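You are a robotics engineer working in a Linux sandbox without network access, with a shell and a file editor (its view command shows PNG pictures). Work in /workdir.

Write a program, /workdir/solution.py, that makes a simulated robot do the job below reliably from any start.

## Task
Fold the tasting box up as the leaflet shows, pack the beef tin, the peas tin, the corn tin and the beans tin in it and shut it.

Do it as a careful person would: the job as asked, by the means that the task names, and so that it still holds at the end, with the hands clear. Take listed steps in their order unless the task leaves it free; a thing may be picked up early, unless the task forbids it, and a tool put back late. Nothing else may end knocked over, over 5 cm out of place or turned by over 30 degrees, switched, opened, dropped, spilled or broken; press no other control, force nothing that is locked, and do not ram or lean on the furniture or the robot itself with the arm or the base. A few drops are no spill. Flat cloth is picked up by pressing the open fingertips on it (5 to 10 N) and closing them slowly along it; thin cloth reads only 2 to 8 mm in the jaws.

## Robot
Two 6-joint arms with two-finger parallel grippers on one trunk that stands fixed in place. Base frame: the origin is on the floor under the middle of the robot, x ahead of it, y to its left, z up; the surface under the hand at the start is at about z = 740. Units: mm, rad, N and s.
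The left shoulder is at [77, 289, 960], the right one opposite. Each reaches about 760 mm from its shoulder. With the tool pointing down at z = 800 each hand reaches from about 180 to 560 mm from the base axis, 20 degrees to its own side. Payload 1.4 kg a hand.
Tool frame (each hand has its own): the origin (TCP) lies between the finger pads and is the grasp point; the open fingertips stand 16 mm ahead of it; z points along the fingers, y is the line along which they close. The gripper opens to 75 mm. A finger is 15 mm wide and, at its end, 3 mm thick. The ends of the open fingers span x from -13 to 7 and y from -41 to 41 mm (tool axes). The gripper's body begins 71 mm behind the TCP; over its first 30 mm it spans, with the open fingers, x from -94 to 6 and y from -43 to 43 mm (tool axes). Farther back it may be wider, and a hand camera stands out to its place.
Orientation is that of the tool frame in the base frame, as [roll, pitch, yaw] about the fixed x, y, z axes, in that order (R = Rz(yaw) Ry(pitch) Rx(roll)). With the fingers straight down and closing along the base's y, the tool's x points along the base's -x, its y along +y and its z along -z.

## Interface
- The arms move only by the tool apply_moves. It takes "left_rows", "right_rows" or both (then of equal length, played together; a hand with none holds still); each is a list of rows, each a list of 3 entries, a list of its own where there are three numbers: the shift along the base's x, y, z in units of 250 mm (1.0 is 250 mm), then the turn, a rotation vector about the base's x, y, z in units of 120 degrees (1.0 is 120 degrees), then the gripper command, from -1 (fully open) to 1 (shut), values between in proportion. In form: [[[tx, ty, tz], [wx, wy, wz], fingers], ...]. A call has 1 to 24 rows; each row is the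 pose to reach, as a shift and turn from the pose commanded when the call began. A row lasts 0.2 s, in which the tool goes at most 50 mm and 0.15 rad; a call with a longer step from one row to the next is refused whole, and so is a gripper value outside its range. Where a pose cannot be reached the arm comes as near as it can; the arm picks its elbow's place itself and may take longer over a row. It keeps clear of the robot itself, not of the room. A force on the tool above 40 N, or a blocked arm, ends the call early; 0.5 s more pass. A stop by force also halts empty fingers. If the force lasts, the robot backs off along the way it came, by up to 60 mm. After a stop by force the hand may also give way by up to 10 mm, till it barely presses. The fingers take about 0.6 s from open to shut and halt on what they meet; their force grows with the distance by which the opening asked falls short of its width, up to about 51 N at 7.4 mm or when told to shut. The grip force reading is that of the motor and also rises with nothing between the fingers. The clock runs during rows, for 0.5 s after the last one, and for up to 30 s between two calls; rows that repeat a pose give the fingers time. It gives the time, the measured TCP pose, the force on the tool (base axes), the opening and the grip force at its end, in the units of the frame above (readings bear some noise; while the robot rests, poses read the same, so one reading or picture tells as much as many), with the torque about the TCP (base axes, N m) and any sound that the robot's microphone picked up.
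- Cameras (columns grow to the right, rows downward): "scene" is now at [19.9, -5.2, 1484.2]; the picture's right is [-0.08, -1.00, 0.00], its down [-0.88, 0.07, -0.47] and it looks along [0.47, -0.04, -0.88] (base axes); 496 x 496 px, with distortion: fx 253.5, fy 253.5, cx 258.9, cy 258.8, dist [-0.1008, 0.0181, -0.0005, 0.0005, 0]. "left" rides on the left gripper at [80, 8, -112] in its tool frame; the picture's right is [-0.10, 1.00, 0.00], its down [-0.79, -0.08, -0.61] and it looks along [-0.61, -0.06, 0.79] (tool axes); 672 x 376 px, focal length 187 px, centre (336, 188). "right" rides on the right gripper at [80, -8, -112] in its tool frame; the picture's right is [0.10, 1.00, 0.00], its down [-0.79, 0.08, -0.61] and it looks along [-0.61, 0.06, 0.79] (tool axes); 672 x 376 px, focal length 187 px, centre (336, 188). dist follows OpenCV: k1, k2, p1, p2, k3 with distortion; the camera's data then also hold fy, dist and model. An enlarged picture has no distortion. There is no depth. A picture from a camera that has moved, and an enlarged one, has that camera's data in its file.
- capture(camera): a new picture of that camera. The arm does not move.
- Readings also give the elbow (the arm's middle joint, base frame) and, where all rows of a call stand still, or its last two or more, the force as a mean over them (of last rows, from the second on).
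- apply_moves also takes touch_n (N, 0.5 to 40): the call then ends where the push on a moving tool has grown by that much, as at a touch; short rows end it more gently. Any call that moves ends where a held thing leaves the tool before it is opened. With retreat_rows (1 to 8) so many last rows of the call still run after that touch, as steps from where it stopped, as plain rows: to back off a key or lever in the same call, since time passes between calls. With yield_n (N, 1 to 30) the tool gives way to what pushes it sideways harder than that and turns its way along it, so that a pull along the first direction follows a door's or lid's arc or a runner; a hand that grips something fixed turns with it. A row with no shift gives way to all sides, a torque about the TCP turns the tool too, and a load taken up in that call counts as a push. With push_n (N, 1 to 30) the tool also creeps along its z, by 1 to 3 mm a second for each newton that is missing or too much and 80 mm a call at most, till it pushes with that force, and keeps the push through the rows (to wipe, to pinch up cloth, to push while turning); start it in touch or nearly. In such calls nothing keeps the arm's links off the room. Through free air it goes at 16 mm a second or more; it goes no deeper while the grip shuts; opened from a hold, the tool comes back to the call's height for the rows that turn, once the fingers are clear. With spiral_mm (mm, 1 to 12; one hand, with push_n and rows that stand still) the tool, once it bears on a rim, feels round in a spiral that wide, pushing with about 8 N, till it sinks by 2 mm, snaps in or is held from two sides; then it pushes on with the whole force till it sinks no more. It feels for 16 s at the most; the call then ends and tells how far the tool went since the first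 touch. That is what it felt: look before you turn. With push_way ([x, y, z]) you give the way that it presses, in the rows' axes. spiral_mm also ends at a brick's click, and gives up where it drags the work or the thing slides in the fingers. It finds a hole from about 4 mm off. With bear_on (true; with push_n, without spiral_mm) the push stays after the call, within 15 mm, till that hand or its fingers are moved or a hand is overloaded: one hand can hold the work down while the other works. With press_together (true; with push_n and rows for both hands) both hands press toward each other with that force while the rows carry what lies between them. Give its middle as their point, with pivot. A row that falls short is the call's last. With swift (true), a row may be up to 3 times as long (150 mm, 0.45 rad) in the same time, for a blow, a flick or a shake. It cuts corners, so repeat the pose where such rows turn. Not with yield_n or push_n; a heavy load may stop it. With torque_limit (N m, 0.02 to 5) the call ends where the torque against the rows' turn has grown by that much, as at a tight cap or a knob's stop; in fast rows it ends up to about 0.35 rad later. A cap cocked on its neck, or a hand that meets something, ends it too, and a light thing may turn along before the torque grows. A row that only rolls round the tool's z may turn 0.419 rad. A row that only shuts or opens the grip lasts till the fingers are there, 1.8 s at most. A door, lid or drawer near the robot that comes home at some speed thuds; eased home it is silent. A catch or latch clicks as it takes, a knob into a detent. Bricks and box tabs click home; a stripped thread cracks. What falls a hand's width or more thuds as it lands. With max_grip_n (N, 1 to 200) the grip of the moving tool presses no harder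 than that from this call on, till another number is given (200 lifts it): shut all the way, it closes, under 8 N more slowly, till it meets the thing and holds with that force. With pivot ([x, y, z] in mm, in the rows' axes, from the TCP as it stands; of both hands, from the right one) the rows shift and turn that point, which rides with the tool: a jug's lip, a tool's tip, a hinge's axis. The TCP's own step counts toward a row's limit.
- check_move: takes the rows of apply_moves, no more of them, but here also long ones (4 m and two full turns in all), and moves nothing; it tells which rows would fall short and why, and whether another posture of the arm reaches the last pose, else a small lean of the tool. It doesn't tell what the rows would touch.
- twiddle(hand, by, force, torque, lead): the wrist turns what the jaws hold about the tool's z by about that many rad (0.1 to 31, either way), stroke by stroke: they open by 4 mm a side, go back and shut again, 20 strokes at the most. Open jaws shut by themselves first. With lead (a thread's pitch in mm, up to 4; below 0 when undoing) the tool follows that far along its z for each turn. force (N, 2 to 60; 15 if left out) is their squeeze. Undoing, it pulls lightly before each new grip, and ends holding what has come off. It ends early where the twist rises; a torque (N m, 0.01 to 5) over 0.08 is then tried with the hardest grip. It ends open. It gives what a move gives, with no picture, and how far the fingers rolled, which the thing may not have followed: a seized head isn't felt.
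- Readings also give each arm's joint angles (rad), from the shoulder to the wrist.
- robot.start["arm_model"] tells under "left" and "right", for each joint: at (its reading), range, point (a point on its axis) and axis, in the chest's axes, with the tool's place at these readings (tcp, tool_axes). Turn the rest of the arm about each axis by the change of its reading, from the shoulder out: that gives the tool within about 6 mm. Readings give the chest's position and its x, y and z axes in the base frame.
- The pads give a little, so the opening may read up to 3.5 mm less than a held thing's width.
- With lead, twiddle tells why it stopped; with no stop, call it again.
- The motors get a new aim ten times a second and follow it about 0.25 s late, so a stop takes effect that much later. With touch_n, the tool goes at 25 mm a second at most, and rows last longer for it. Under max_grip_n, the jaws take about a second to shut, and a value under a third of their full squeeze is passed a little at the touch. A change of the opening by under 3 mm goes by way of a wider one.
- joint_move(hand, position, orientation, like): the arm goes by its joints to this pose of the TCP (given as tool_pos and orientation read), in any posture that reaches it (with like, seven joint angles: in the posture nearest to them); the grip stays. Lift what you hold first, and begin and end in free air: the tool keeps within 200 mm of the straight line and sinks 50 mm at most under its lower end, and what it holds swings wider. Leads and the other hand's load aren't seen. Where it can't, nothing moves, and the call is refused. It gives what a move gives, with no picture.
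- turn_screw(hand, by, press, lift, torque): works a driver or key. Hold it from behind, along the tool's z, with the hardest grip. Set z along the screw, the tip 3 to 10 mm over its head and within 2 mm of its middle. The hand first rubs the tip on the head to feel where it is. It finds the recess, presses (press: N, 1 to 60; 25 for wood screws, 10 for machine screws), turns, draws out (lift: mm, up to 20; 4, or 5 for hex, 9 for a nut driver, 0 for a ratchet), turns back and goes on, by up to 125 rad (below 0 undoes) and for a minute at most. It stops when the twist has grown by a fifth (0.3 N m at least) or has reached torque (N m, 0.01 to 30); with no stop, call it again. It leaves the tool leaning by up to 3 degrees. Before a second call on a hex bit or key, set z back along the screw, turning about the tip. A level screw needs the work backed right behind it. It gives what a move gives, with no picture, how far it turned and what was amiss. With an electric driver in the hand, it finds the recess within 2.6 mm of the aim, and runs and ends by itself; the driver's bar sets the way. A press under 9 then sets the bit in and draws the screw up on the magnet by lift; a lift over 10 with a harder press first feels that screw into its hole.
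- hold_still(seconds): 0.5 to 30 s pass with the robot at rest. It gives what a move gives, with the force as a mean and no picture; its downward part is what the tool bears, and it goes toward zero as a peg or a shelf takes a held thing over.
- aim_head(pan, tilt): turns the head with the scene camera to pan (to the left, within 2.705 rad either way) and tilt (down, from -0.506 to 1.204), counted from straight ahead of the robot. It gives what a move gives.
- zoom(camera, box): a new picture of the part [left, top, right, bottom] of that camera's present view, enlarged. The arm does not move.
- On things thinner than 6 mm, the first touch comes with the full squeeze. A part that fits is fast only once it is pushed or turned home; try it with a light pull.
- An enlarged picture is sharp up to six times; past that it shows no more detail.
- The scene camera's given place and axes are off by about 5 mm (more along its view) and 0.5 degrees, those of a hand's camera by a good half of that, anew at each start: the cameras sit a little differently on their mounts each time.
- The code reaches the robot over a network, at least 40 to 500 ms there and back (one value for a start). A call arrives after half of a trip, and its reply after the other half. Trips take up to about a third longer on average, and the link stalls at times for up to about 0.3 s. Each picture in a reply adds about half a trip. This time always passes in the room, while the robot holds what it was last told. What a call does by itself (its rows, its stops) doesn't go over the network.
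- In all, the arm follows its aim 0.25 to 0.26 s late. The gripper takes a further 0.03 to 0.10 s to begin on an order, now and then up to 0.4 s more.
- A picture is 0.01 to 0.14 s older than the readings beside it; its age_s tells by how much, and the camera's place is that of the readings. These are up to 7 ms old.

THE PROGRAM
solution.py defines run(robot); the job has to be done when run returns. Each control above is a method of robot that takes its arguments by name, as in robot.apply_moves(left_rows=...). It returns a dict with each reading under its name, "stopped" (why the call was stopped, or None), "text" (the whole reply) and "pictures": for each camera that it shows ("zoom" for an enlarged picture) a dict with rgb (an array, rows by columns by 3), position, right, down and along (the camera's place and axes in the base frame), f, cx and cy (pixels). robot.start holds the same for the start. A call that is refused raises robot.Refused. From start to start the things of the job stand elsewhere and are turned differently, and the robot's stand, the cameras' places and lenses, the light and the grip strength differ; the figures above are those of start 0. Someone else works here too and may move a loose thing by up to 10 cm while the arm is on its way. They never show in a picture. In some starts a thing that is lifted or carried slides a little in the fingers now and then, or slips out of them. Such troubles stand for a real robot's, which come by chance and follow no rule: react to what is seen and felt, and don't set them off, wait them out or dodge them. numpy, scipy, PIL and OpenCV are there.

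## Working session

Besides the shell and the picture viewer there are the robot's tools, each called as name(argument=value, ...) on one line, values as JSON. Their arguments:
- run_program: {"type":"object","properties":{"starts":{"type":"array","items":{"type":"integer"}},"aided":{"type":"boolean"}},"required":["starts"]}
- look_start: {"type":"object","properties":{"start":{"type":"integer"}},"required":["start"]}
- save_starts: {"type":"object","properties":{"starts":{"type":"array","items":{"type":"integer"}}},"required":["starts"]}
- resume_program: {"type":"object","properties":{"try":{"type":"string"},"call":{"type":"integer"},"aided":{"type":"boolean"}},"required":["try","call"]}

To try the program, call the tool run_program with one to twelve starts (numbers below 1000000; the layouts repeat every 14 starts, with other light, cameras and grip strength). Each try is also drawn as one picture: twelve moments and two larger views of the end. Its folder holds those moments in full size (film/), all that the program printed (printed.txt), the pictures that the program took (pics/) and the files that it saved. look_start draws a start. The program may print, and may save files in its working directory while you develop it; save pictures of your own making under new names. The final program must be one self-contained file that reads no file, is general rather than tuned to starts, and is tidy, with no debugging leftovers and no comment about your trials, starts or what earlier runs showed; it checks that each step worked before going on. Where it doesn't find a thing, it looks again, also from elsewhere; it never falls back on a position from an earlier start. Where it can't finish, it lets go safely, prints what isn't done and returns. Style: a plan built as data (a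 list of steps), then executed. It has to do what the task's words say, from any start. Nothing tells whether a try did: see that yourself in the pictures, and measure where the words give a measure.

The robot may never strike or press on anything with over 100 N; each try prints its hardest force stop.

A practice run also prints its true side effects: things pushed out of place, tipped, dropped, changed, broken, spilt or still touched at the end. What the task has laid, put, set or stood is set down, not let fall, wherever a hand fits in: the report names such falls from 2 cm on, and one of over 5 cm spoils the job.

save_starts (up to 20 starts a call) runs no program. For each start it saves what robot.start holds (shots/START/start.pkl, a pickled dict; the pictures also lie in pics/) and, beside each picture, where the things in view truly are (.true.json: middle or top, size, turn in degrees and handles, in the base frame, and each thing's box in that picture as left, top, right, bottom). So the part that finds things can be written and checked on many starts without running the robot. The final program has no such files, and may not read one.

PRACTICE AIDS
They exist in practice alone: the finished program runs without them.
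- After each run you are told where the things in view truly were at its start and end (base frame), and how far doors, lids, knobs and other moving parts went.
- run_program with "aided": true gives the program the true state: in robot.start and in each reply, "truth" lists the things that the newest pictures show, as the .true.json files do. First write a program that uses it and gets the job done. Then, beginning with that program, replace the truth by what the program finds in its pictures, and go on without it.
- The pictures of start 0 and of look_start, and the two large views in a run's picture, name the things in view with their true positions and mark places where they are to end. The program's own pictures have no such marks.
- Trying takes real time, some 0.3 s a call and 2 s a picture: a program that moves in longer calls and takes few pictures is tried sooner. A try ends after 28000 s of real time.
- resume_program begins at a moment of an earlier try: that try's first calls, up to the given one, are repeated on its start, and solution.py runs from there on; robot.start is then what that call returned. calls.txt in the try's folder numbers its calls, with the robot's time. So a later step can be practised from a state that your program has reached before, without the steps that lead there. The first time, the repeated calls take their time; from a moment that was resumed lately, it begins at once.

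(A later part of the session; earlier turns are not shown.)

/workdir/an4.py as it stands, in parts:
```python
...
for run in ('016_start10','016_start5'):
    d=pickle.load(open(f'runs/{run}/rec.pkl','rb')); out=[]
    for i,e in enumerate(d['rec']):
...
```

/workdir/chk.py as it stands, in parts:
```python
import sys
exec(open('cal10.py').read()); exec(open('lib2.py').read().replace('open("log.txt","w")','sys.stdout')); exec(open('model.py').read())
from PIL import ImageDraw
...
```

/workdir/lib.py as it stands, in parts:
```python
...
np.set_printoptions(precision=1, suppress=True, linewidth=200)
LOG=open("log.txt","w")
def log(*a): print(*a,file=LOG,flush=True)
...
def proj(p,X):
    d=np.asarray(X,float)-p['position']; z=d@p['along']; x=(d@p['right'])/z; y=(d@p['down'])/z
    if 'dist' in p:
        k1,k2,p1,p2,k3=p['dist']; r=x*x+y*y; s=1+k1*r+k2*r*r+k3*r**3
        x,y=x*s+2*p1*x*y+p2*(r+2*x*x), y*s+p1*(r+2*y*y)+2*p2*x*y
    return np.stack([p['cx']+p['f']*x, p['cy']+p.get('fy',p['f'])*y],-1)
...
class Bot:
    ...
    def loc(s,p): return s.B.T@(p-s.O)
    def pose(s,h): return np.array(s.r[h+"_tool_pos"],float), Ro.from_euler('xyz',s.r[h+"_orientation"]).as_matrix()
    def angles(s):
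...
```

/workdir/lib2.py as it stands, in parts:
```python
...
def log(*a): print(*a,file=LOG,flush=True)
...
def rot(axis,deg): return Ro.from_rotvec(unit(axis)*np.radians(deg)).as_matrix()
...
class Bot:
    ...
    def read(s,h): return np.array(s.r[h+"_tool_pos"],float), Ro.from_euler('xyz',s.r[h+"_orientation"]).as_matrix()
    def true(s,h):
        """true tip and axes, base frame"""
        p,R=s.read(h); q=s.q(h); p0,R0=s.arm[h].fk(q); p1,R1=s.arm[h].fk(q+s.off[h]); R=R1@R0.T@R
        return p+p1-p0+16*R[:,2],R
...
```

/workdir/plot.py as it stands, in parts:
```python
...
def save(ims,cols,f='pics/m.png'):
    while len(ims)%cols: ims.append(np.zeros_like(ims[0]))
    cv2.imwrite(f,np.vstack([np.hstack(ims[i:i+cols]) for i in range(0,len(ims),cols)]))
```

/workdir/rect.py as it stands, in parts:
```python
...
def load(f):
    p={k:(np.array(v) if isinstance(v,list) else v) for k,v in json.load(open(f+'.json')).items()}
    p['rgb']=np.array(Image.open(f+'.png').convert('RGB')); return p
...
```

View /workdir/pics/m.png

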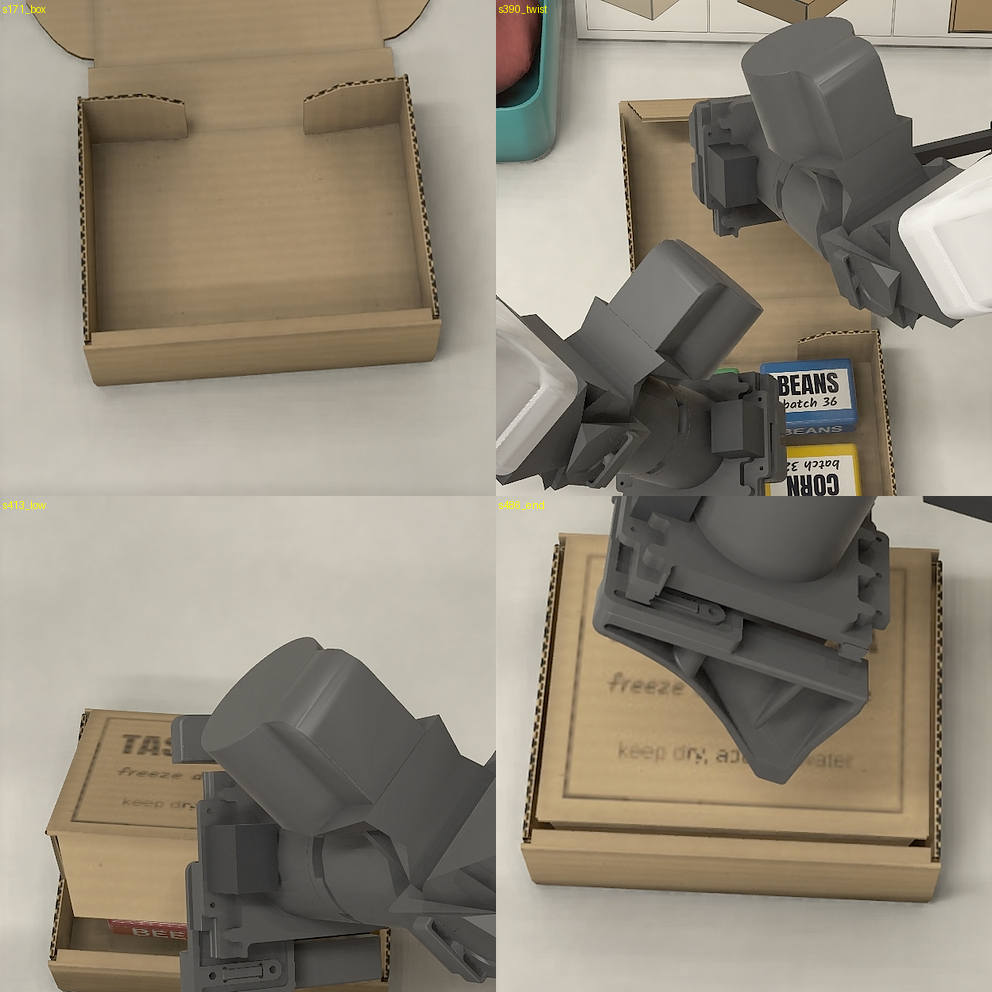

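```bash
cd /workdir && for r in 039 040 046 048 049; do echo "== $r"; sed -n '/^def run/,$p' runs/${r}_start10/solution.py; cut -c1-150 runs/${r}_start10/log.txt | tail -n 22; done; echo; cut -c1-150 runs/035_start10/log.txt | tail -n 26
```

```text
== 039
def run(robot):
    b=Bot(robot); b.n=146; b.look(); h="right"; b.only=["FW","WT","IW"]; b.show("start",h)
    I=lambda v,w,t,op=0,lean=25:way(h,(20,v,w),Z(lean,t),(1,0,0),op,(0,1,0))
    def sh(t):
        b.show(t,h); r=b.r; log("     grip",r["right_gripper_force"],[(k,r[k]) for k in r if 'left' not in k and 'right' not in k and k not in('stopped', 'text', 'time', 'chest position', 'chest axes', 'head pan, tilt', 'truth', 'pictures')])
    b.go(h,[I(-51,16,-2,28)],step=5,rest=1); sh("down")
    b.go(h,I(-70,16,-2,0),step=50,rest=4); sh("shut")
    b.go(h,I(-70,16,-2,0),step=50,rest=2,max_grip_n=22); sh("soft")
    for w in (10,5,0,-5): b.go(h,I(-70,w,-2,0),step=2,rest=1); sh("w%d"%w)
    b.go(h,I(-70,10,-2,0)); b.go(h,b.here(h,op=30),rest=3); sh("open")
[147] start: r p[18,-64,15] e[0,0,0] F[0,-2,8] o25 | FW=89 IW=58 WT=98 box[0 0 1] y-85 t0  
[148] down: r p[19,-62,15] e[-1,3,-1] F[-1,-4,0] o28 | FW=89 IW=56 WT=97 box[0 0 1] y-85 t0  
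     grip 3.3 []
[149] shut: r p[20,-70,16] e[0,0,0] F[-2,-1,4] o9 | FW=90 IW=111 WT=69 box[1 0 1] y-85 t0  
     grip 35.1 []
[150] soft: r p[20,-70,16] e[0,0,0] F[-2,-1,4] o9 | FW=90 IW=111 WT=69 box[1 0 1] y-85 t0  
     grip 35.5 []
[151] w10: r p[20,-71,14] e[0,-1,4] F[0,-1,18] o9 | FW=90 IW=111 WT=69 box[1 0 1] y-85 t0  
     grip 35.2 []
[152] w5: r p[21,-71,13] e[1,-1,8] F[3,-5,26] o9 | FW=90 IW=110 WT=70 box[1 0 1] y-85 t0  
     grip 35.7 []
[153] w0: r p[22,-72,10] e[2,-2,10] F[4,-4,29] o9 | FW=90 IW=110 WT=70 box[1 0 1] y-85 t0  
     grip 35.8 []
[154] w-5: r p[22,-74,7] e[2,-4,12] F[6,-7,37] o9 | FW=90 IW=108 WT=72 box[1 0 1] y-85 t0  
     grip 35.9 []
[156] open: r p[18,-71,16] e[-2,-1,6] F[0,0,-1] o30 | FW=90 IW=104 WT=75 box[1 0 1] y-85 t0  
     grip 0.1 []
== 040
def run(robot):
    b=Bot(robot); b.n=156; b.look(); h="right"; b.only=["FW","WT","IW"]; b.show("start",h)
    def sh(t):
        b.show(t,h); r=b.r; log("     grip",r["right_gripper_force"],[(k,r[k]) for k in r if 'left' not in k and 'right' not in k and k not in('stopped', 'text', 'time', 'chest position', 'chest axes', 'head pan, tilt', 'truth', 'pictures')])
    b.go(h,b.here(h,(25,0,60))); b.resync(h); sh("up")
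    I=lambda w:way(h,(40,-69,w),Z(15),(0,-1,0))
    b.go(h,I(75),rest=2); b.go(h,I(56),rest=1); sh("above")
    for n in (8,14,20,26): b.go(h,b.here(h),rest=3,push_n=n,push_way=[0,0,-1]); sh("push%d"%n)
    b.go(h,b.here(h,(0,0,60))); sh("off"); b.resync(h); b.unhold("left"); b.park(); b.only=None; sh("end"); b.snap("box",half=45)
[157] start: r p[17,-71,16] e[0,0,0] F[0,0,0] o30 | FW=90 IW=104 WT=75 box[0 0 1] y-85 t0  
[159] up: r p[44,-69,73] e[2,2,-3] F[-1,1,-2] o30 | FW=90 IW=103 WT=76 box[0 0 1] y-85 t0  
     grip 0.0 []
[161] above: r p[40,-71,60] e[0,-2,4] F[0,-1,3] o0 | FW=90 IW=103 WT=76 box[1 0 1] y-85 t0  
     grip 41.0 []
[162] push8: r p[39,-72,50] e[-1,-3,-6] F[1,1,10] o0 | FW=90 IW=98 WT=81 box[1 0 1] y-85 t0  
     grip 40.8 [('heard', 'click, click')]
[163] push14: r p[39,-73,48] e[-1,-4,-8] F[3,0,14] o0 | FW=89 IW=95 WT=84 box[1 0 1] y-85 t0  
     grip 41.1 []
[164] push20: r p[39,-73,47] e[-1,-4,-9] F[5,1,22] o0 | FW=89 IW=89 WT=90 box[1 0 1] y-85 t0  
     grip 40.8 []
[165] push26: r p[39,-73,46] e[-1,-4,-10] F[8,1,27] o0 | FW=89 IW=87 WT=92 box[1 0 1] y-85 t0  
     grip 40.0 []
[166] off: r p[39,-65,89] e[-1,4,-27] F[0,0,-2] o0 | FW=89 IW=87 WT=92 box[1 0 1] y-85 t0  
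     grip 40.7 []
[170] end: r p[251,-102,159] e[0,2,-1] F[1,3,0] o0 | FW=89 IW=87 LBE=90 LFE=90 LS=90 RBE=94 RS=90 WT=92 box[0 0 1] y-85 t0  
     grip 40.8 []
== 046
def run(robot):
    b=Bot(robot); b.n=336; b.look(); b.only=["RLW","LLW"]; b.show("start")
    for h in HANDS:
        if b.truth[h+" lid wing"]["now"]<85: flap_over(b,h,h+" lid wing",82,38,190,12,174,190); b.show("wing done")
    raise_lid(b); fold_tuck(b); lower_lid(b)
[337] start: | LLW=16 RLW=98 box[0 0 1] y-88 t0  
[347] lift 27: l p[-65,187,26] e[-27,-3,-9] F[-6,-2,-7] o39 | LLW=84 RLW=98 box[0 0 2] y-88 t0  
[348] a90: l p[-66,187,27] e[-22,-3,-7] F[-2,7,-5] o39 | LLW=84 RLW=98 box[0 0 2] y-88 t0  
[349] a120: l p[-64,186,24] e[-25,-4,-3] F[-10,-5,-1] o29 | LLW=101 RLW=98 box[0 0 2] y-88 t0  
[350] a145: l p[-60,186,20] e[-20,-4,3] F[-6,0,4] o20 | LLW=128 RLW=98 box[0 0 2] y-88 t0  
[358] press 176: l p[-52,186,6] e[-11,-4,10] F[-4,1,12] o20 | LLW=172 RLW=98 box[-1  0  1] y-88 t0  
[359] off: | LLW=95 RLW=98 box[-1  0  2] y-88 t0  
[363] wing done: | LLW=95 RLW=98 box[0 0 1] y-88 t0  
[369] wing: r p[81,219,19] e[-1,2,2] F[3,-7,2] o2 | LBE=90 LLW=95 RBE=88 RLW=90 box[-1  0  2] y-88 t0  
[371] bw25: r p[77,215,70] e[-1,3,-3] F[-2,6,-2] o2 | LBE=90 LLW=95 LID=-3 RBE=88 RLW=84 box[ 0  0 19] y-89 t9  
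[373] bw50: r p[72,208,114] e[0,2,-3] F[-2,5,-1] o2 | LBE=90 LLW=95 LID=-3 RBE=88 RLW=81 box[ 0  0 33] y-91 t17  
[375] bw70: r p[66,147,139] e[3,11,4] F[-2,5,-1] o3 | BW=50 LBE=90 LLW=95 RBE=88 RLW=84 box[ 0  0 14] y-95 t7  
[377] bw84: r p[78,85,142] e[0,8,3] F[-2,5,-1] o2 | BW=81 LBE=90 LLW=95 RBE=89 RLW=87 box[ 0  0 13] y-98 t7  
left hand would fall short: row 2 (row 2: the arm would meet the other arm; short by 14.0 mm and 0.0 rad; another posture of the arm reaches the last 
[381] LOST: l p[-51,99,239] e[-29,-9,84] F[0,1,2] o50 | BW=81 LBE=90 LLW=95 RBE=89 RLW=87 box[ 0  1 13] y-99 t7  
== 048
def run(robot):
    b=Bot(robot); b.n=363; b.look(); b.only=["RLW","LLW"]; b.show("start")
    for h in HANDS:
        if b.truth[h+" lid wing"]["now"]<85: flap_over(b,h,h+" lid wing",82,38,190,12,174,190); b.show("wing done")
    hold_tin(b); raise_lid(b); fold_tuck(b); lower_lid(b)
[364] start: | LLW=95 RLW=98 box[0 0 1] y-88 t0  
[371] wing: r p[82,212,15] e[3,-4,-2] F[-1,3,0] o2 | LBE=90 RBE=88 RLW=90 box[1 0 1] y-88 t0  
[372] bw25: r p[83,190,70] e[4,-3,-4] F[-3,6,-4] o2 | BW=23 LBE=90 LID=1 RBE=88 RLW=91 box[2 0 1] y-88 t0  
[373] bw50: r p[83,148,112] e[4,-3,-5] F[-2,4,-5] o2 | BW=48 LBE=90 LID=1 RBE=88 RLW=91 box[2 0 1] y-88 t0  
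[374] bw70: r p[84,102,131] e[4,-4,-5] F[-1,4,-5] o2 | BW=70 LBE=90 RBE=88 RLW=90 box[2 0 2] y-89 t0  
[375] bw82: r p[85,73,134] e[6,-4,-6] F[-3,4,-6] o2 | BW=82 LBE=90 LID=-2 RBE=89 RLW=89 box[ 3 -1  2] y-89 t0  
[376] bw92: r p[86,50,133] e[7,-3,-5] F[-1,6,-5] o2 | BW=90 LBE=90 LID=-2 RBE=90 RLW=88 box[ 5 -2  2] y-90 t1  
[379] off: r p[77,93,174] e[-2,2,1] F[-1,2,1] o30 | BW=33 LBE=90 RBE=90 RLW=91 box[3 6 1] y-87 t0  
[380] at: r p[37,240,92] e[7,-4,0] F[3,-6,0] o74 | BW=30 LBE=90 LID=-1 LF=1 RLW=91 box[1 1 1] y-87 t0  
[381] up: r p[30,90,198] e[0,13,5] F[1,0,3] o36 | BW=76 LBE=90 LLW=95 LID=8 LF=2 RLW=91 box[1 1 1] y-87 t0  
[385] tuck: r p[29,96,196] e[3,1,2] F[0,2,4] o2 | BW=78 LBE=90 LLW=95 LID=7 LF=8 RLW=91 box[1 1 1] y-87 t0  
[386] t20: r p[29,118,190] e[2,0,2] F[-1,2,4] o2 | BW=66 LBE=90 LID=12 LF=33 RLW=91 box[1 1 1] y-87 t0  
[387] t38: r p[29,154,175] e[3,1,3] F[-2,3,2] o2 | BW=56 LBE=90 LID=8 LF=65 RLW=91 box[1 1 1] y-87 t0  
[388] t50: r p[30,181,153] e[3,-1,4] F[1,1,3] o2 | BW=47 LBE=90 LID=5 LF=88 RLW=91 box[1 1 1] y-87 t0  
[389] t57: r p[30,198,135] e[3,-1,5] F[1,0,3] o2 | BW=40 LBE=90 LLW=95 LID=4 LF=103 RLW=91 box[1 1 1] y-87 t0  
[392] back: r p[28,136,186] e[2,4,2] F[1,2,0] o2 | BW=66 LBE=90 LID=4 LF=47 RLW=91 box[1 2 1] y-87 t0  
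[393] open: r p[30,111,177] e[0,5,3] F[-2,3,1] o75 | BW=58 LBE=90 LID=4 LF=66 RLW=91 box[0 0 1] y-87 t0  
[394] hook: r p[14,115,152] e[4,63,0] F[0,3,3] o75 | BW=50 LBE=90 LLW=95 LID=4 LF=106 RLW=91 box[0 0 1] y-87 t0  
[395] LOST: r p[14,115,152] e[4,102,5] F[0,3,3] o75 | BW=50 LBE=90 LLW=95 LID=4 LF=107 RLW=91 box[0 0 1] y-87 t0  
== 049
def run(robot):
    b=Bot(robot); b.n=389; b.look(); b.only=LO; b.show("start"); h="right"; g="left"; b.op[h]=0; b.op[g]=0
    b.go(h,b.here(h,op=70),rest=3); b.show("open",h); b.go(h,back(b.here(h),60)); b.look(); b.show("rest",h)
    b.go(g,b.here(g,(0,0,15))); w=lambda z:way(g,(45,-22,z),Z(33,8),(1,0,0))
    b.go(g,[w(40)],rest=1); b.go(g,b.here(g),rest=2,push_n=18,push_way=[0,0,-1],bear_on=True); b.sync(g); b.look(); b.show("held",g)
    lower_lid(b); b.boxframe()
    for u,lean in((0,20),(10,25),(20,30),(30,35)):
        w=lambda z:way(g,(u,90,z),tilted(5,lean),(1,0,0)); log(u,lean,check2(b,{g:[shift(w(120),[-100,0,0]),shift(w(40),[-40,0,0]),w(5)]}))
[390] start: | BW=41 LBE=90 LLW=95 LID=4 LF=103 RLW=91 box[0 0 1] y-87 t0  
[391] open: r p[30,196,132] e[0,-1,-3] F[1,0,3] o70 | BW=36 LBE=90 LLW=95 LF=51 RLW=91 box[0 0 1] y-87 t0  
[393] rest: r p[46,150,161] e[-4,0,-5] F[-2,1,-1] o70 | BW=36 LBE=90 LF=51 RLW=91 box[0 0 1] y-87 t0  
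[397] held: l p[-57,-35,20] e[0,0,0] F[-11,-5,35] o0 | BW=36 LBE=90 LF=51 RLW=91 box[0 0 1] y-87 t0  
[398] at: r p[38,209,83] e[3,-1,-5] F[2,-6,0] o74 | BW=33 LBE=90 LLW=95 LF=55 RLW=91 box[1 0 1] y-87 t0  
[399] hook: r p[33,56,154] e[-2,11,0] F[0,3,5] o74 | BW=80 LBE=90 LLW=95 LID=8 LF=51 RLW=91 box[1 0 1] y-87 t0  
[400] la12: r p[35,22,146] e[0,3,-5] F[-1,3,0] o74 | BW=90 LBE=90 LLW=95 LID=9 LF=51 RLW=91 box[1 1 1] y-87 t0  
[404] alone: r p[35,21,146] e[0,3,-5] F[-2,3,1] o74 | BW=90 LLW=95 LID=9 LF=51 RBE=90 RLW=91 box[1 0 1] y-87 t0  
[406] la30: r p[26,-16,128] e[1,-2,-5] F[-2,3,0] o74 | BW=90 LLW=95 LID=11 LF=52 RBE=90 RLW=91 box[-10 -35   1] y-94 t0  
[408] la42: r p[22,-31,111] e[1,0,-5] F[0,3,1] o74 | BW=90 LLW=95 LID=23 LF=57 RBE=90 RLW=91 box[-10 -35   1] y-94 t0  
[410] la55: r p[17,-40,96] e[0,5,0] F[3,-1,6] o74 | BW=90 LLW=95 LID=34 LF=63 RBE=90 RLW=91 box[-12 -33   1] y-94 t0  
[412] la66: r p[11,-49,75] e[-2,3,-1] F[1,1,3] o74 | BW=90 LLW=95 LID=53 LF=51 RBE=90 RLW=91 box[-15 -31   1] y-93 t0  
0 20 every row is in reach
10 25 every row is in reach
20 30 every row is in reach
30 35 every row is in reach

[107] start: | LBE=90 LFE=68 LS=78 RBE=94 RFE=67 RS=78 box[0 0 1] y-87 t0  
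[120] lift 50: r p[30,-104,55] e[15,-33,-7] F[1,-6,0] o75 | FW=8 IW=14 WT=31 box[ 8 10  1] y-86 t0  
[122] off: r p[17,-140,58] e[2,0,2] F[3,-2,0] o75 | IW=-1 WT=12 box[ 8 10  1] y-86 t0  
[124] in: r p[17,-133,9] e[2,-17,0] F[2,-9,4] o75 | IW=-1 LFE=68 LS=78 RFE=67 RS=78 WT=12 box[0 0 1] y-86 t0  
[125] th12: r p[17,-128,25] e[2,-15,-4] F[-2,-3,0] o75 | FW=2 IW=4 LFE=68 LS=78 RFE=67 RS=78 WT=20 box[0 0 1] y-85 t0  
[126] th25: r p[16,-122,41] e[1,-14,-4] F[0,-3,-2] o75 | FW=9 IW=6 LFE=68 LS=78 RFE=67 RS=78 WT=25 box[0 0 1] y-85 t0  
[127] th40: r p[16,-111,59] e[1,-9,-2] F[-5,-1,-1] o65 | FW=19 IW=10 LFE=68 LS=78 RFE=67 RS=78 WT=31 box[0 0 1] y-85 t0  
[128] th55: r p[17,-100,71] e[2,-8,-2] F[-3,0,-1] o55 | FW=31 IW=10 LFE=68 LS=78 RFE=67 RS=78 WT=32 box[1 0 1] y-85 t0  
[129] th70: r p[18,-89,79] e[3,-10,-2] F[-3,0,0] o46 | FW=45 IW=9 LFE=71 LS=74 RFE=71 RS=73 WT=31 box[1 0 1] y-85 t0  
[130] th85: r p[20,-76,81] e[5,-12,-2] F[-3,-2,1] o35 | FW=60 IW=9 LFE=78 LS=72 RFE=78 RS=72 WT=31 box[1 0 1] y-85 t0  
[131] th100: r p[19,-54,79] e[4,-7,0] F[0,-3,2] o30 | FW=85 IW=5 LFE=88 LS=72 RFE=88 RS=72 WT=24 box[1 0 1] y-85 t0  
[132] th112: r p[18,-41,73] e[3,-9,0] F[3,-7,4] o30 | FW=95 IW=6 LFE=107 LS=73 RFE=107 RS=73 WT=29 box[1 0 1] y-85 t0  
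[133] off: r p[9,-129,137] e[-6,2,3] F[0,0,-1] o60 | FW=45 IW=1 LFE=70 LS=73 RFE=70 RS=73 WT=15 box[1 0 1] y-85 t0  
[134] at: r p[24,-131,57] e[4,-3,2] F[3,-3,2] o0 | FW=48 IW=2 LFE=72 LS=72 RFE=72 RS=72 WT=16 box[0 0 1] y-85 t0  
[135] th70: r p[19,-101,76] e[-1,-1,3] F[1,-2,1] o0 | FW=66 IW=2 LFE=80 LS=72 RFE=80 RS=72 WT=17 box[0 0 1] y-85 t0  
[136] th90: r p[20,-76,79] e[0,-2,2] F[2,-4,1] o0 | FW=83 IW=2 LFE=87 LS=72 RFE=87 RS=72 WT=17 box[0 0 1] y-85 t0  
[137] th105: r p[20,-60,77] e[0,-6,2] F[3,-5,1] o0 | FW=93 IW=4 LFE=99 LS=72 RFE=99 RS=72 WT=22 box[0 0 1] y-85 t0  
[138] ph60: r p[20,-62,65] e[0,-3,6] F[2,-3,9] o41 | FW=96 IW=13 LFE=111 LS=73 RFE=111 RS=73 WT=40 box[0 0 1] y-85 t0  
[139] ph80: r p[21,-63,55] e[1,-6,7] F[3,-7,16] o44 | FW=89 IW=12 LFE=104 LS=81 RFE=104 RS=81 WT=64 box[0 0 1] y-85 t0  
[140] ph100: r p[19,-59,42] e[-1,-2,5] F[0,-2,5] o45 | FW=86 IW=10 LFE=89 LS=89 RFE=89 RS=89 WT=91 box[0 0 1] y-85 t0  
[143] ph115: r p[19,-58,38] e[-1,-1,7] F[2,-5,6] o38 | FW=88 IW=14 LFE=90 LS=90 RFE=90 RS=90 WT=98 box[0 0 1] y-85 t0  
[144] ph130: r p[18,-61,31] e[-2,-2,7] F[1,-2,9] o33 | FW=88 IW=27 LFE=90 LS=90 RFE=90 RS=90 WT=98 box[0 0 1] y-85 t0  
   left: stopped in row 2 (right hand): the held thing left the tool; the commanded pose is now the measured one
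[146] ph145: r p[18,-64,24] e[-2,-2,5] F[3,-3,6] o25 | FW=88 IW=51 LFE=90 LS=90 RFE=90 RS=90 WT=98 box[1 0 1] y-85 t0  
[147] ph160: r p[16,-68,21] e[-4,-1,6] F[1,0,13] o19 | FW=89 IW=62 LFE=90 LS=90 RFE=90 RS=90 WT=97 box[1 0 1] y-85 t0  
[148] ph175: r p[16,-69,21] e[-4,2,7] F[2,-2,13] o18 | FW=89 IW=68 LFE=90 LS=90 RFE=90 RS=90 WT=92 box[1 0 1] y-85 t0  
```

```bash
cd /workdir && python3 an5.py | cut -c1-250; sed -n '/^def run/,$p' runs/016_start10/solution.py; cat geo.py | head -30
```

```text
G [ 0.    3.4   4.23 -0.49 -0.32 -0.07] [ 0.   12.99  5.58  1.19  0.46  0.06]
016_start10 left off rms pos [1.93 1.59 1.65] rot [0.52 0.23 0.18]
016_start10 left off+cam rms pos [2.11 1.39 1.47] rot [0.49 0.23 0.2 ]
016_start10 left off+cam+flex rms pos [1.65 1.43 1.35] rot [0.5  0.2  0.21]
016_start10 left off+cam+flex+back rms pos [1.6  1.43 1.3 ] rot [0.51 0.18 0.21]
   off [ 0.22  1.08 -0.89  0.83  1.93  0.17] cam [-0.29  0.7   2.25] [-0.21 -0.13 -0.  ] flex [ 0.   -0.04 -0.    0.38 -0.55  0.01] back [ 0.    0.12 -0.1   0.23  0.07 -0.07]
016_start10 left off+cam+flex+back+base rms pos [1.24 1.13 1.19] rot [0.47 0.18 0.18]
016_start10 right off rms pos [2.03 2.34 1.65] rot [0.46 0.18 0.2 ]
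016_start10 right off+cam rms pos [1.64 0.87 1.24] rot [0.32 0.17 0.21]
016_start10 right off+cam+flex rms pos [1.54 0.89 1.23] rot [0.29 0.16 0.2 ]
016_start10 right off+cam+flex+back rms pos [1.48 0.88 1.2 ] rot [0.29 0.19 0.2 ]
   off [ 0.47  0.26 -1.06  0.68  1.51  1.64] cam [ 3.13  1.39 -2.12] [ 0.05 -0.29  0.13] flex [ 0.    0.01  0.08  0.49 -0.21 -0.01] back [ 0.    0.03 -0.12 -0.01  0.19  0.17]
016_start10 right off+cam+flex+back+base rms pos [1.48 0.88 1.14] rot [0.29 0.2  0.2 ]
016_start5 left off rms pos [1.67 2.27 1.86] rot [0.47 0.25 0.2 ]
016_start5 left off+cam rms pos [1.52 1.34 1.43] rot [0.5  0.25 0.21]
016_start5 left off+cam+flex rms pos [1.46 1.29 1.4 ] rot [0.5  0.18 0.21]
016_start5 left off+cam+flex+back rms pos [1.44 1.25 1.37] rot [0.52 0.17 0.21]
   off [-0.36  0.49 -0.34  0.68 -0.22  1.8 ] cam [ 1.03 -2.65  2.8 ] [ 0.07 -0.02 -0.16] flex [ 0.    0.01  0.01  0.38 -0.11  0.04] back [ 0.    0.05 -0.04  0.05  0.2  -0.03]
016_start5 left off+cam+flex+back+base rms pos [1.41 1.12 1.26] rot [0.47 0.18 0.21]
016_start5 right off rms pos [2.43 1.64 2.17] rot [0.49 0.28 0.2 ]
016_start5 right off+cam rms pos [1.41 1.37 1.36] rot [0.43 0.21 0.2 ]
016_start5 right off+cam+flex rms pos [1.31 1.33 1.26] rot [0.45 0.19 0.19]
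016_start5 right off+cam+flex+back rms pos [1.26 1.25 1.24] rot [0.47 0.2  0.18]
   off [ 0.61 -1.15  0.8  -1.88  0.95  0.91] cam [1.22 3.3  2.66] [-0.07 -0.1  -0.01] flex [ 0.    0.05  0.1   0.14 -0.47 -0.04] back [ 0.   -0.13  0.09 -0.03  0.2   0.05]
016_start5 right off+cam+flex+back+base rms pos [1.15 0.99 1.14] rot [0.39 0.2  0.19]
def run(robot):
    b=Bot(robot); b.boxframe(); W=b.W; rng=np.random.default_rng(1)
    b.go(left=(np.array([300,400,980.]),None,1),right=(np.array([300,-400,980.]),None,1))
    for h,sg in (("right",1),("left",-1)):
        n=0
        while n<26:
            u,v,w=rng.uniform(-20,130),rng.uniform(-130,110),rng.uniform(35,110); a=np.radians(-150+n*7.5+rng.uniform(-10,10))
            z=np.array([rng.uniform(-.9,.2),rng.uniform(-.3,.7),-1]); x=np.array([np.cos(a),np.sin(a),0])
            m=np.array([sg,1,1]); R=b.F(z*m,x*m); p=W(sg*u,v,w)-R@[0,0,16]
            q,err=b.arm[h].ik(p,R,np.array(b.r[h+"_joint angles"])[JOINTS],margin=0.1)
            cam=p+R@[100,0,-130]
            if err>0.5 or cam[2]<790 or (p+R@[-94,0,-65])[2]<785 or cam[0]<190: continue
            n+=1
            b.go(**{h:(p,R)},rest=2); b.keep(h+" air",b.call("capture",camera=h)["pictures"][h])
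        b.keep(h+" shut",b.call("zoom",camera=h,box=[280,135,392,198])["pictures"]["zoom"])
        b.go(**{h:[(b.cmd[h][0]*[1,1,0]+[0,0,920],),(np.array([300,-sg*400,980.]),frame([0,0,-1],[-1,0,0]),-1)]},rest=2)
        b.keep(h+" open",b.call("zoom",camera=h,box=[260,130,412,215])["pictures"]["zoom"])
    u0,v0=proj(b.scene,W(0,50,0)); b.keep("all scene",b.call("zoom",camera="scene",box=[int(u0-90),int(v0-90),int(u0+90),int(v0+90)])["pictures"]["zoom"])
    b.dump(); b.show("end")
import json, numpy as np, glob, pickle
np.set_printoptions(precision=1, suppress=True)
parts={}
for s in range(14):
    th={}
    for f in glob.glob(f'shots/{s}/pics/*.true.json'):
        for t in json.load(open(f))['things']: th[t['name']]=t
    b=th['tasting box']; c=np.array(b['centre']); a=np.radians(b['yaw'])
    ex=np.array([np.cos(a),np.sin(a),0]); ey=np.array([-np.sin(a),np.cos(a),0])
    R=np.array([ex,ey,[0,0,1]])
    d=pickle.load(open(f'shots/{s}/start.pkl','rb'))
    print(s,b['centre'],b['size'],b['yaw']+90, [ (n[:5],t['centre'][:2],t['yaw'], (R@(np.array(t['centre'])-c))[:2].round().tolist()) for n,t in th.items() if n.endswith('tin')], set(tuple(t['size']) for n,t in th.items() if n.endswith('tin')))
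    print('    ', d['left_tool_pos'], d['right_tool_pos'], d['chest position'], d['pictures']['scene']['f'], d['pictures']['left']['f'])
    for n,t in th.items():
        if 'pivot' in t:
            parts.setdefault(n,[]).append(np.r_[R@(np.array(t['centre'])-c),R@(np.array(t['pivot'])-c),R@np.array(t['axis']), R@(np.array(t['handles'][0])-c) if 'handles' in t else [0,0,0]])
for n,v in parts.items():
    v=np.array(v); print(n,len(v),v.mean(0), v.std(0).max().round(1))
```

```bash
cd /workdir && python3 - <<'E'
import sys
exec(open('lib.py').read().replace('open("log.txt","w")','sys.stdout'))
ims=[]
for run in('016_start10','016_start5'):
    d=pickle.load(open(f'runs/{run}/rec.pkl','rb'))
    for e in d['rec']:
        h,k=e['tag'].split()
        if k=='open':
            p=e['pic']; r=e['r']; R=Ro.from_euler('xyz',r[h+'_orientation']).as_matrix(); im=(255*(p['rgb']/255.)**.6).astype(np.uint8).copy()
            for y in(-40.5,-37.5,37.5,40.5):
                for x in (6.7,-6):
                    u,v=proj(p,r[h+'_tool_pos']+R@[x,y,16]); cv2.circle(im,(int(u),int(v)),2,(255,0,0) if x>0 else (0,0,255),-1)
            ims.append(im); print(im.shape,p['f'])
Image.fromarray(np.vstack([np.hstack(ims[:2]),np.hstack(ims[2:])])).save('pics/m.png')
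E
```

```text
Traceback (most recent call last):
  File "<stdin>", line 5, in <module>
FileNotFoundError: [Errno 2] No such file or directory: 'runs/016_start10/rec.pkl'
```

View /workdir/pics/m.png

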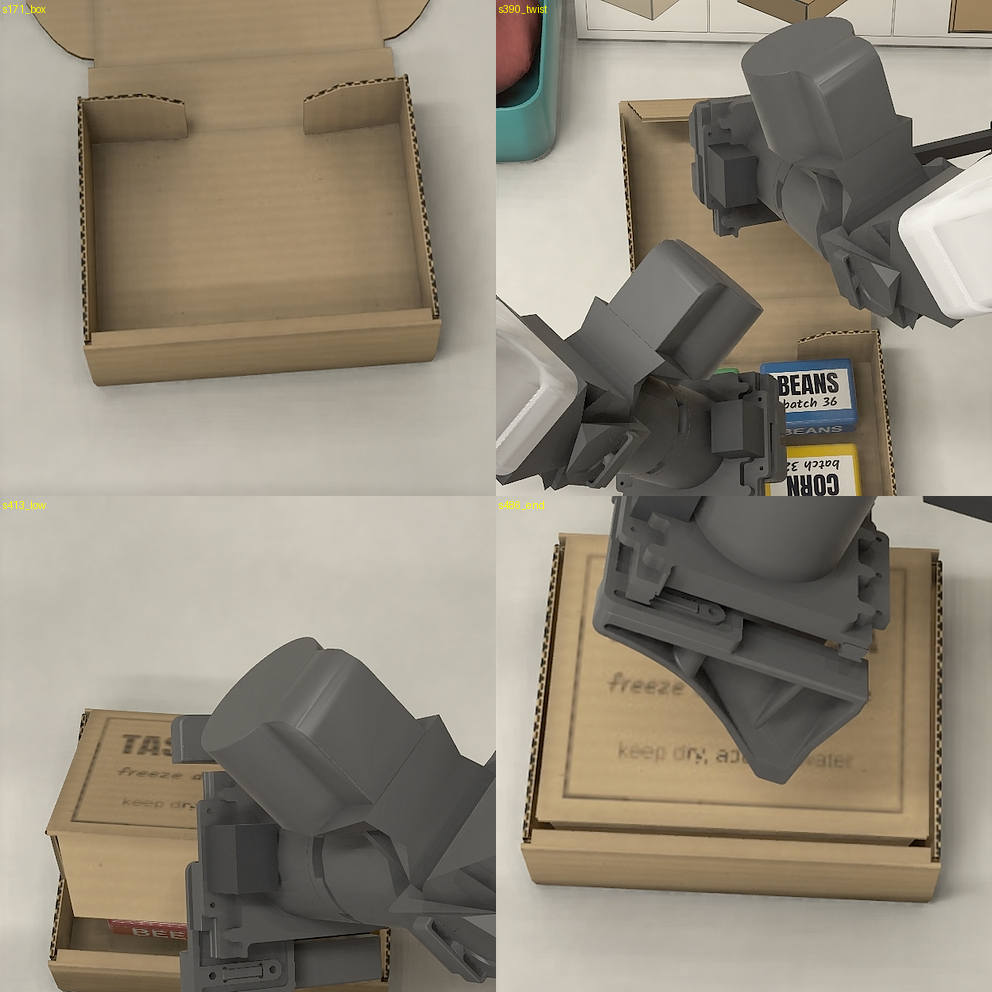

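```bash
cd /workdir && ls runs/016_start10 runs/016_start5 runs/030_start10 runs/059_start10 | head -50; ls runs/016_start10/pics | wc -l; du -sh runs; df -h /workdir | tail -1; cat runs/016_start10/*.txt | head -8 | cut -c1-200
```

```text
runs/016_start10:
calls.txt
film.png
log.txt
printed.txt
solution.py

runs/016_start5:
calls.txt
film.png
log.txt
printed.txt
solution.py

runs/030_start10:
calls.txt
film
film.png
log.txt
pics
printed.txt
s134_a.png
s135_b.png
s141_c.png
s142_d.png
solution.py

runs/059_start10:
calls.txt
film
film.png
log.txt
pics
printed.txt
s471_shut.png
s486_end.png
solution.py
0
313M	runs
/dev/vda        252G  1.7G   80G   3% /
1 2.0 s apply_moves
2 5.4 s apply_moves
3 5.5 s capture
4 7.3 s apply_moves
5 7.4 s capture
6 9.6 s apply_moves
7 9.7 s capture
8 11.7 s apply_movesls: cannot access 'runs/016_start10/pics': No such file or directory
```

```bash
cd /workdir
mkdir -p data src && python3 - <<'E'
exec(open('chk.py').read())
import json,glob
np.set_printoptions(precision=2)
tiles=[]; C={}
for s in range(14):
    st=pickle.load(open(f'shots/{s}/start.pkl','rb'))
    for cam in('scene','left','right'):
        p=st['pictures'][cam]; T={t['name']:t for t in json.load(open(f'shots/{s}/pics/000_{cam}.true.json'))['things']}
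        if 'tasting box' not in T: continue
        f=p['rgb'].astype(float); ch=np.log((f[...,[0,2]]+8)/(f[...,[1]]+8))
        lum=f.mean(2); 
        X,Y=np.meshgrid(np.arange(250,600,10.),np.arange(-200,450,10.)); uv=proj(p,np.stack([X,Y,X*0+740],-1)).reshape(-1,2).astype(int); uv=uv[(uv>0).all(1)&(uv[:,0]<f.shape[1])&(uv[:,1]<f.shape[0])]
        l=lum[uv[:,1],uv[:,0]]; c=ch[uv[:,1],uv[:,0]]; w=np.median(c[l>np.percentile(l,85)],0)
        C.setdefault('white '+cam,[]).append(np.r_[w,np.percentile(l,92)])
        for n,t in T.items():
            if n.endswith('tin') or n=='tasting box':
                R=rot([0,0,1],t['yaw']); pts=np.array([(a,b,10) for a in np.linspace(-30,30,9) for b in(-23,23)]) if n.endswith('tin') else np.array([(a,b,1) for a in(-40,0,40) for b in(-40,0,40)])
                uv=proj(p,t['centre']+pts@R.T).astype(int)
                if (uv<0).any() or (uv[:,0]>=f.shape[1]).any() or (uv[:,1]>=f.shape[0]).any(): continue
                c=ch[uv[:,1],uv[:,0]]-w; k=np.argsort(-np.linalg.norm(c,axis=1))[:6]
                if np.linalg.norm(np.median(c[k],0))>.3: C.setdefault(n,[]).append(np.r_[np.median(c[k],0),np.median(lum[uv[k,1],uv[k,0]])/np.percentile(l,92)])
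        if cam=='scene':
            uv=proj(p,np.array([(x,-420,740) for x in range(300,420,10)])).astype(int); C.setdefault('wood',[]).append(np.r_[np.median(ch[uv[:,1],uv[:,0]],0)-w,np.median(lum[uv[:,1],uv[:,0]])/np.percentile(l,92)])
for n,v in C.items(): v=np.array(v); print(n,len(v),'med',np.median(v,0),'lo',np.percentile(v,10,0),'hi',np.percentile(v,90,0))
E
```

```text
white scene 14 med [  0.03  -0.04 185.85] lo [  0.01  -0.07 166.3 ] hi [  0.04  -0.01 209.4 ]
tasting box 30 med [ 0.16 -0.26  0.57] lo [ 0.15 -0.27  0.54] hi [ 0.17 -0.25  0.63]
beef tin 23 med [ 0.72 -0.05  0.4 ] lo [ 0.42 -0.08  0.33] hi [ 0.89 -0.02  0.62]
corn tin 29 med [ 0.19 -0.8   0.58] lo [ 0.15 -1.1   0.37] hi [ 0.22 -0.29  0.69]
wood 14 med [ 0.14 -0.25  0.62] lo [ 0.13 -0.27  0.49] hi [ 0.16 -0.24  0.71]
white left 14 med [  0.01  -0.03 179.5 ] lo [ -0.02  -0.09 168.5 ] hi [  0.05   0.01 213.27]
beans tin 13 med [-0.32  0.37  0.35] lo [-0.4   0.25  0.32] hi [-0.2   0.42  0.49]
white right 14 med [  0.03  -0.04 179.17] lo [ -0.    -0.09 160.77] hi [  0.06  -0.01 217.4 ]
peas tin 15 med [-0.39 -0.32  0.41] lo [-0.51 -0.4   0.34] hi [-0.24 -0.22  0.51]
```

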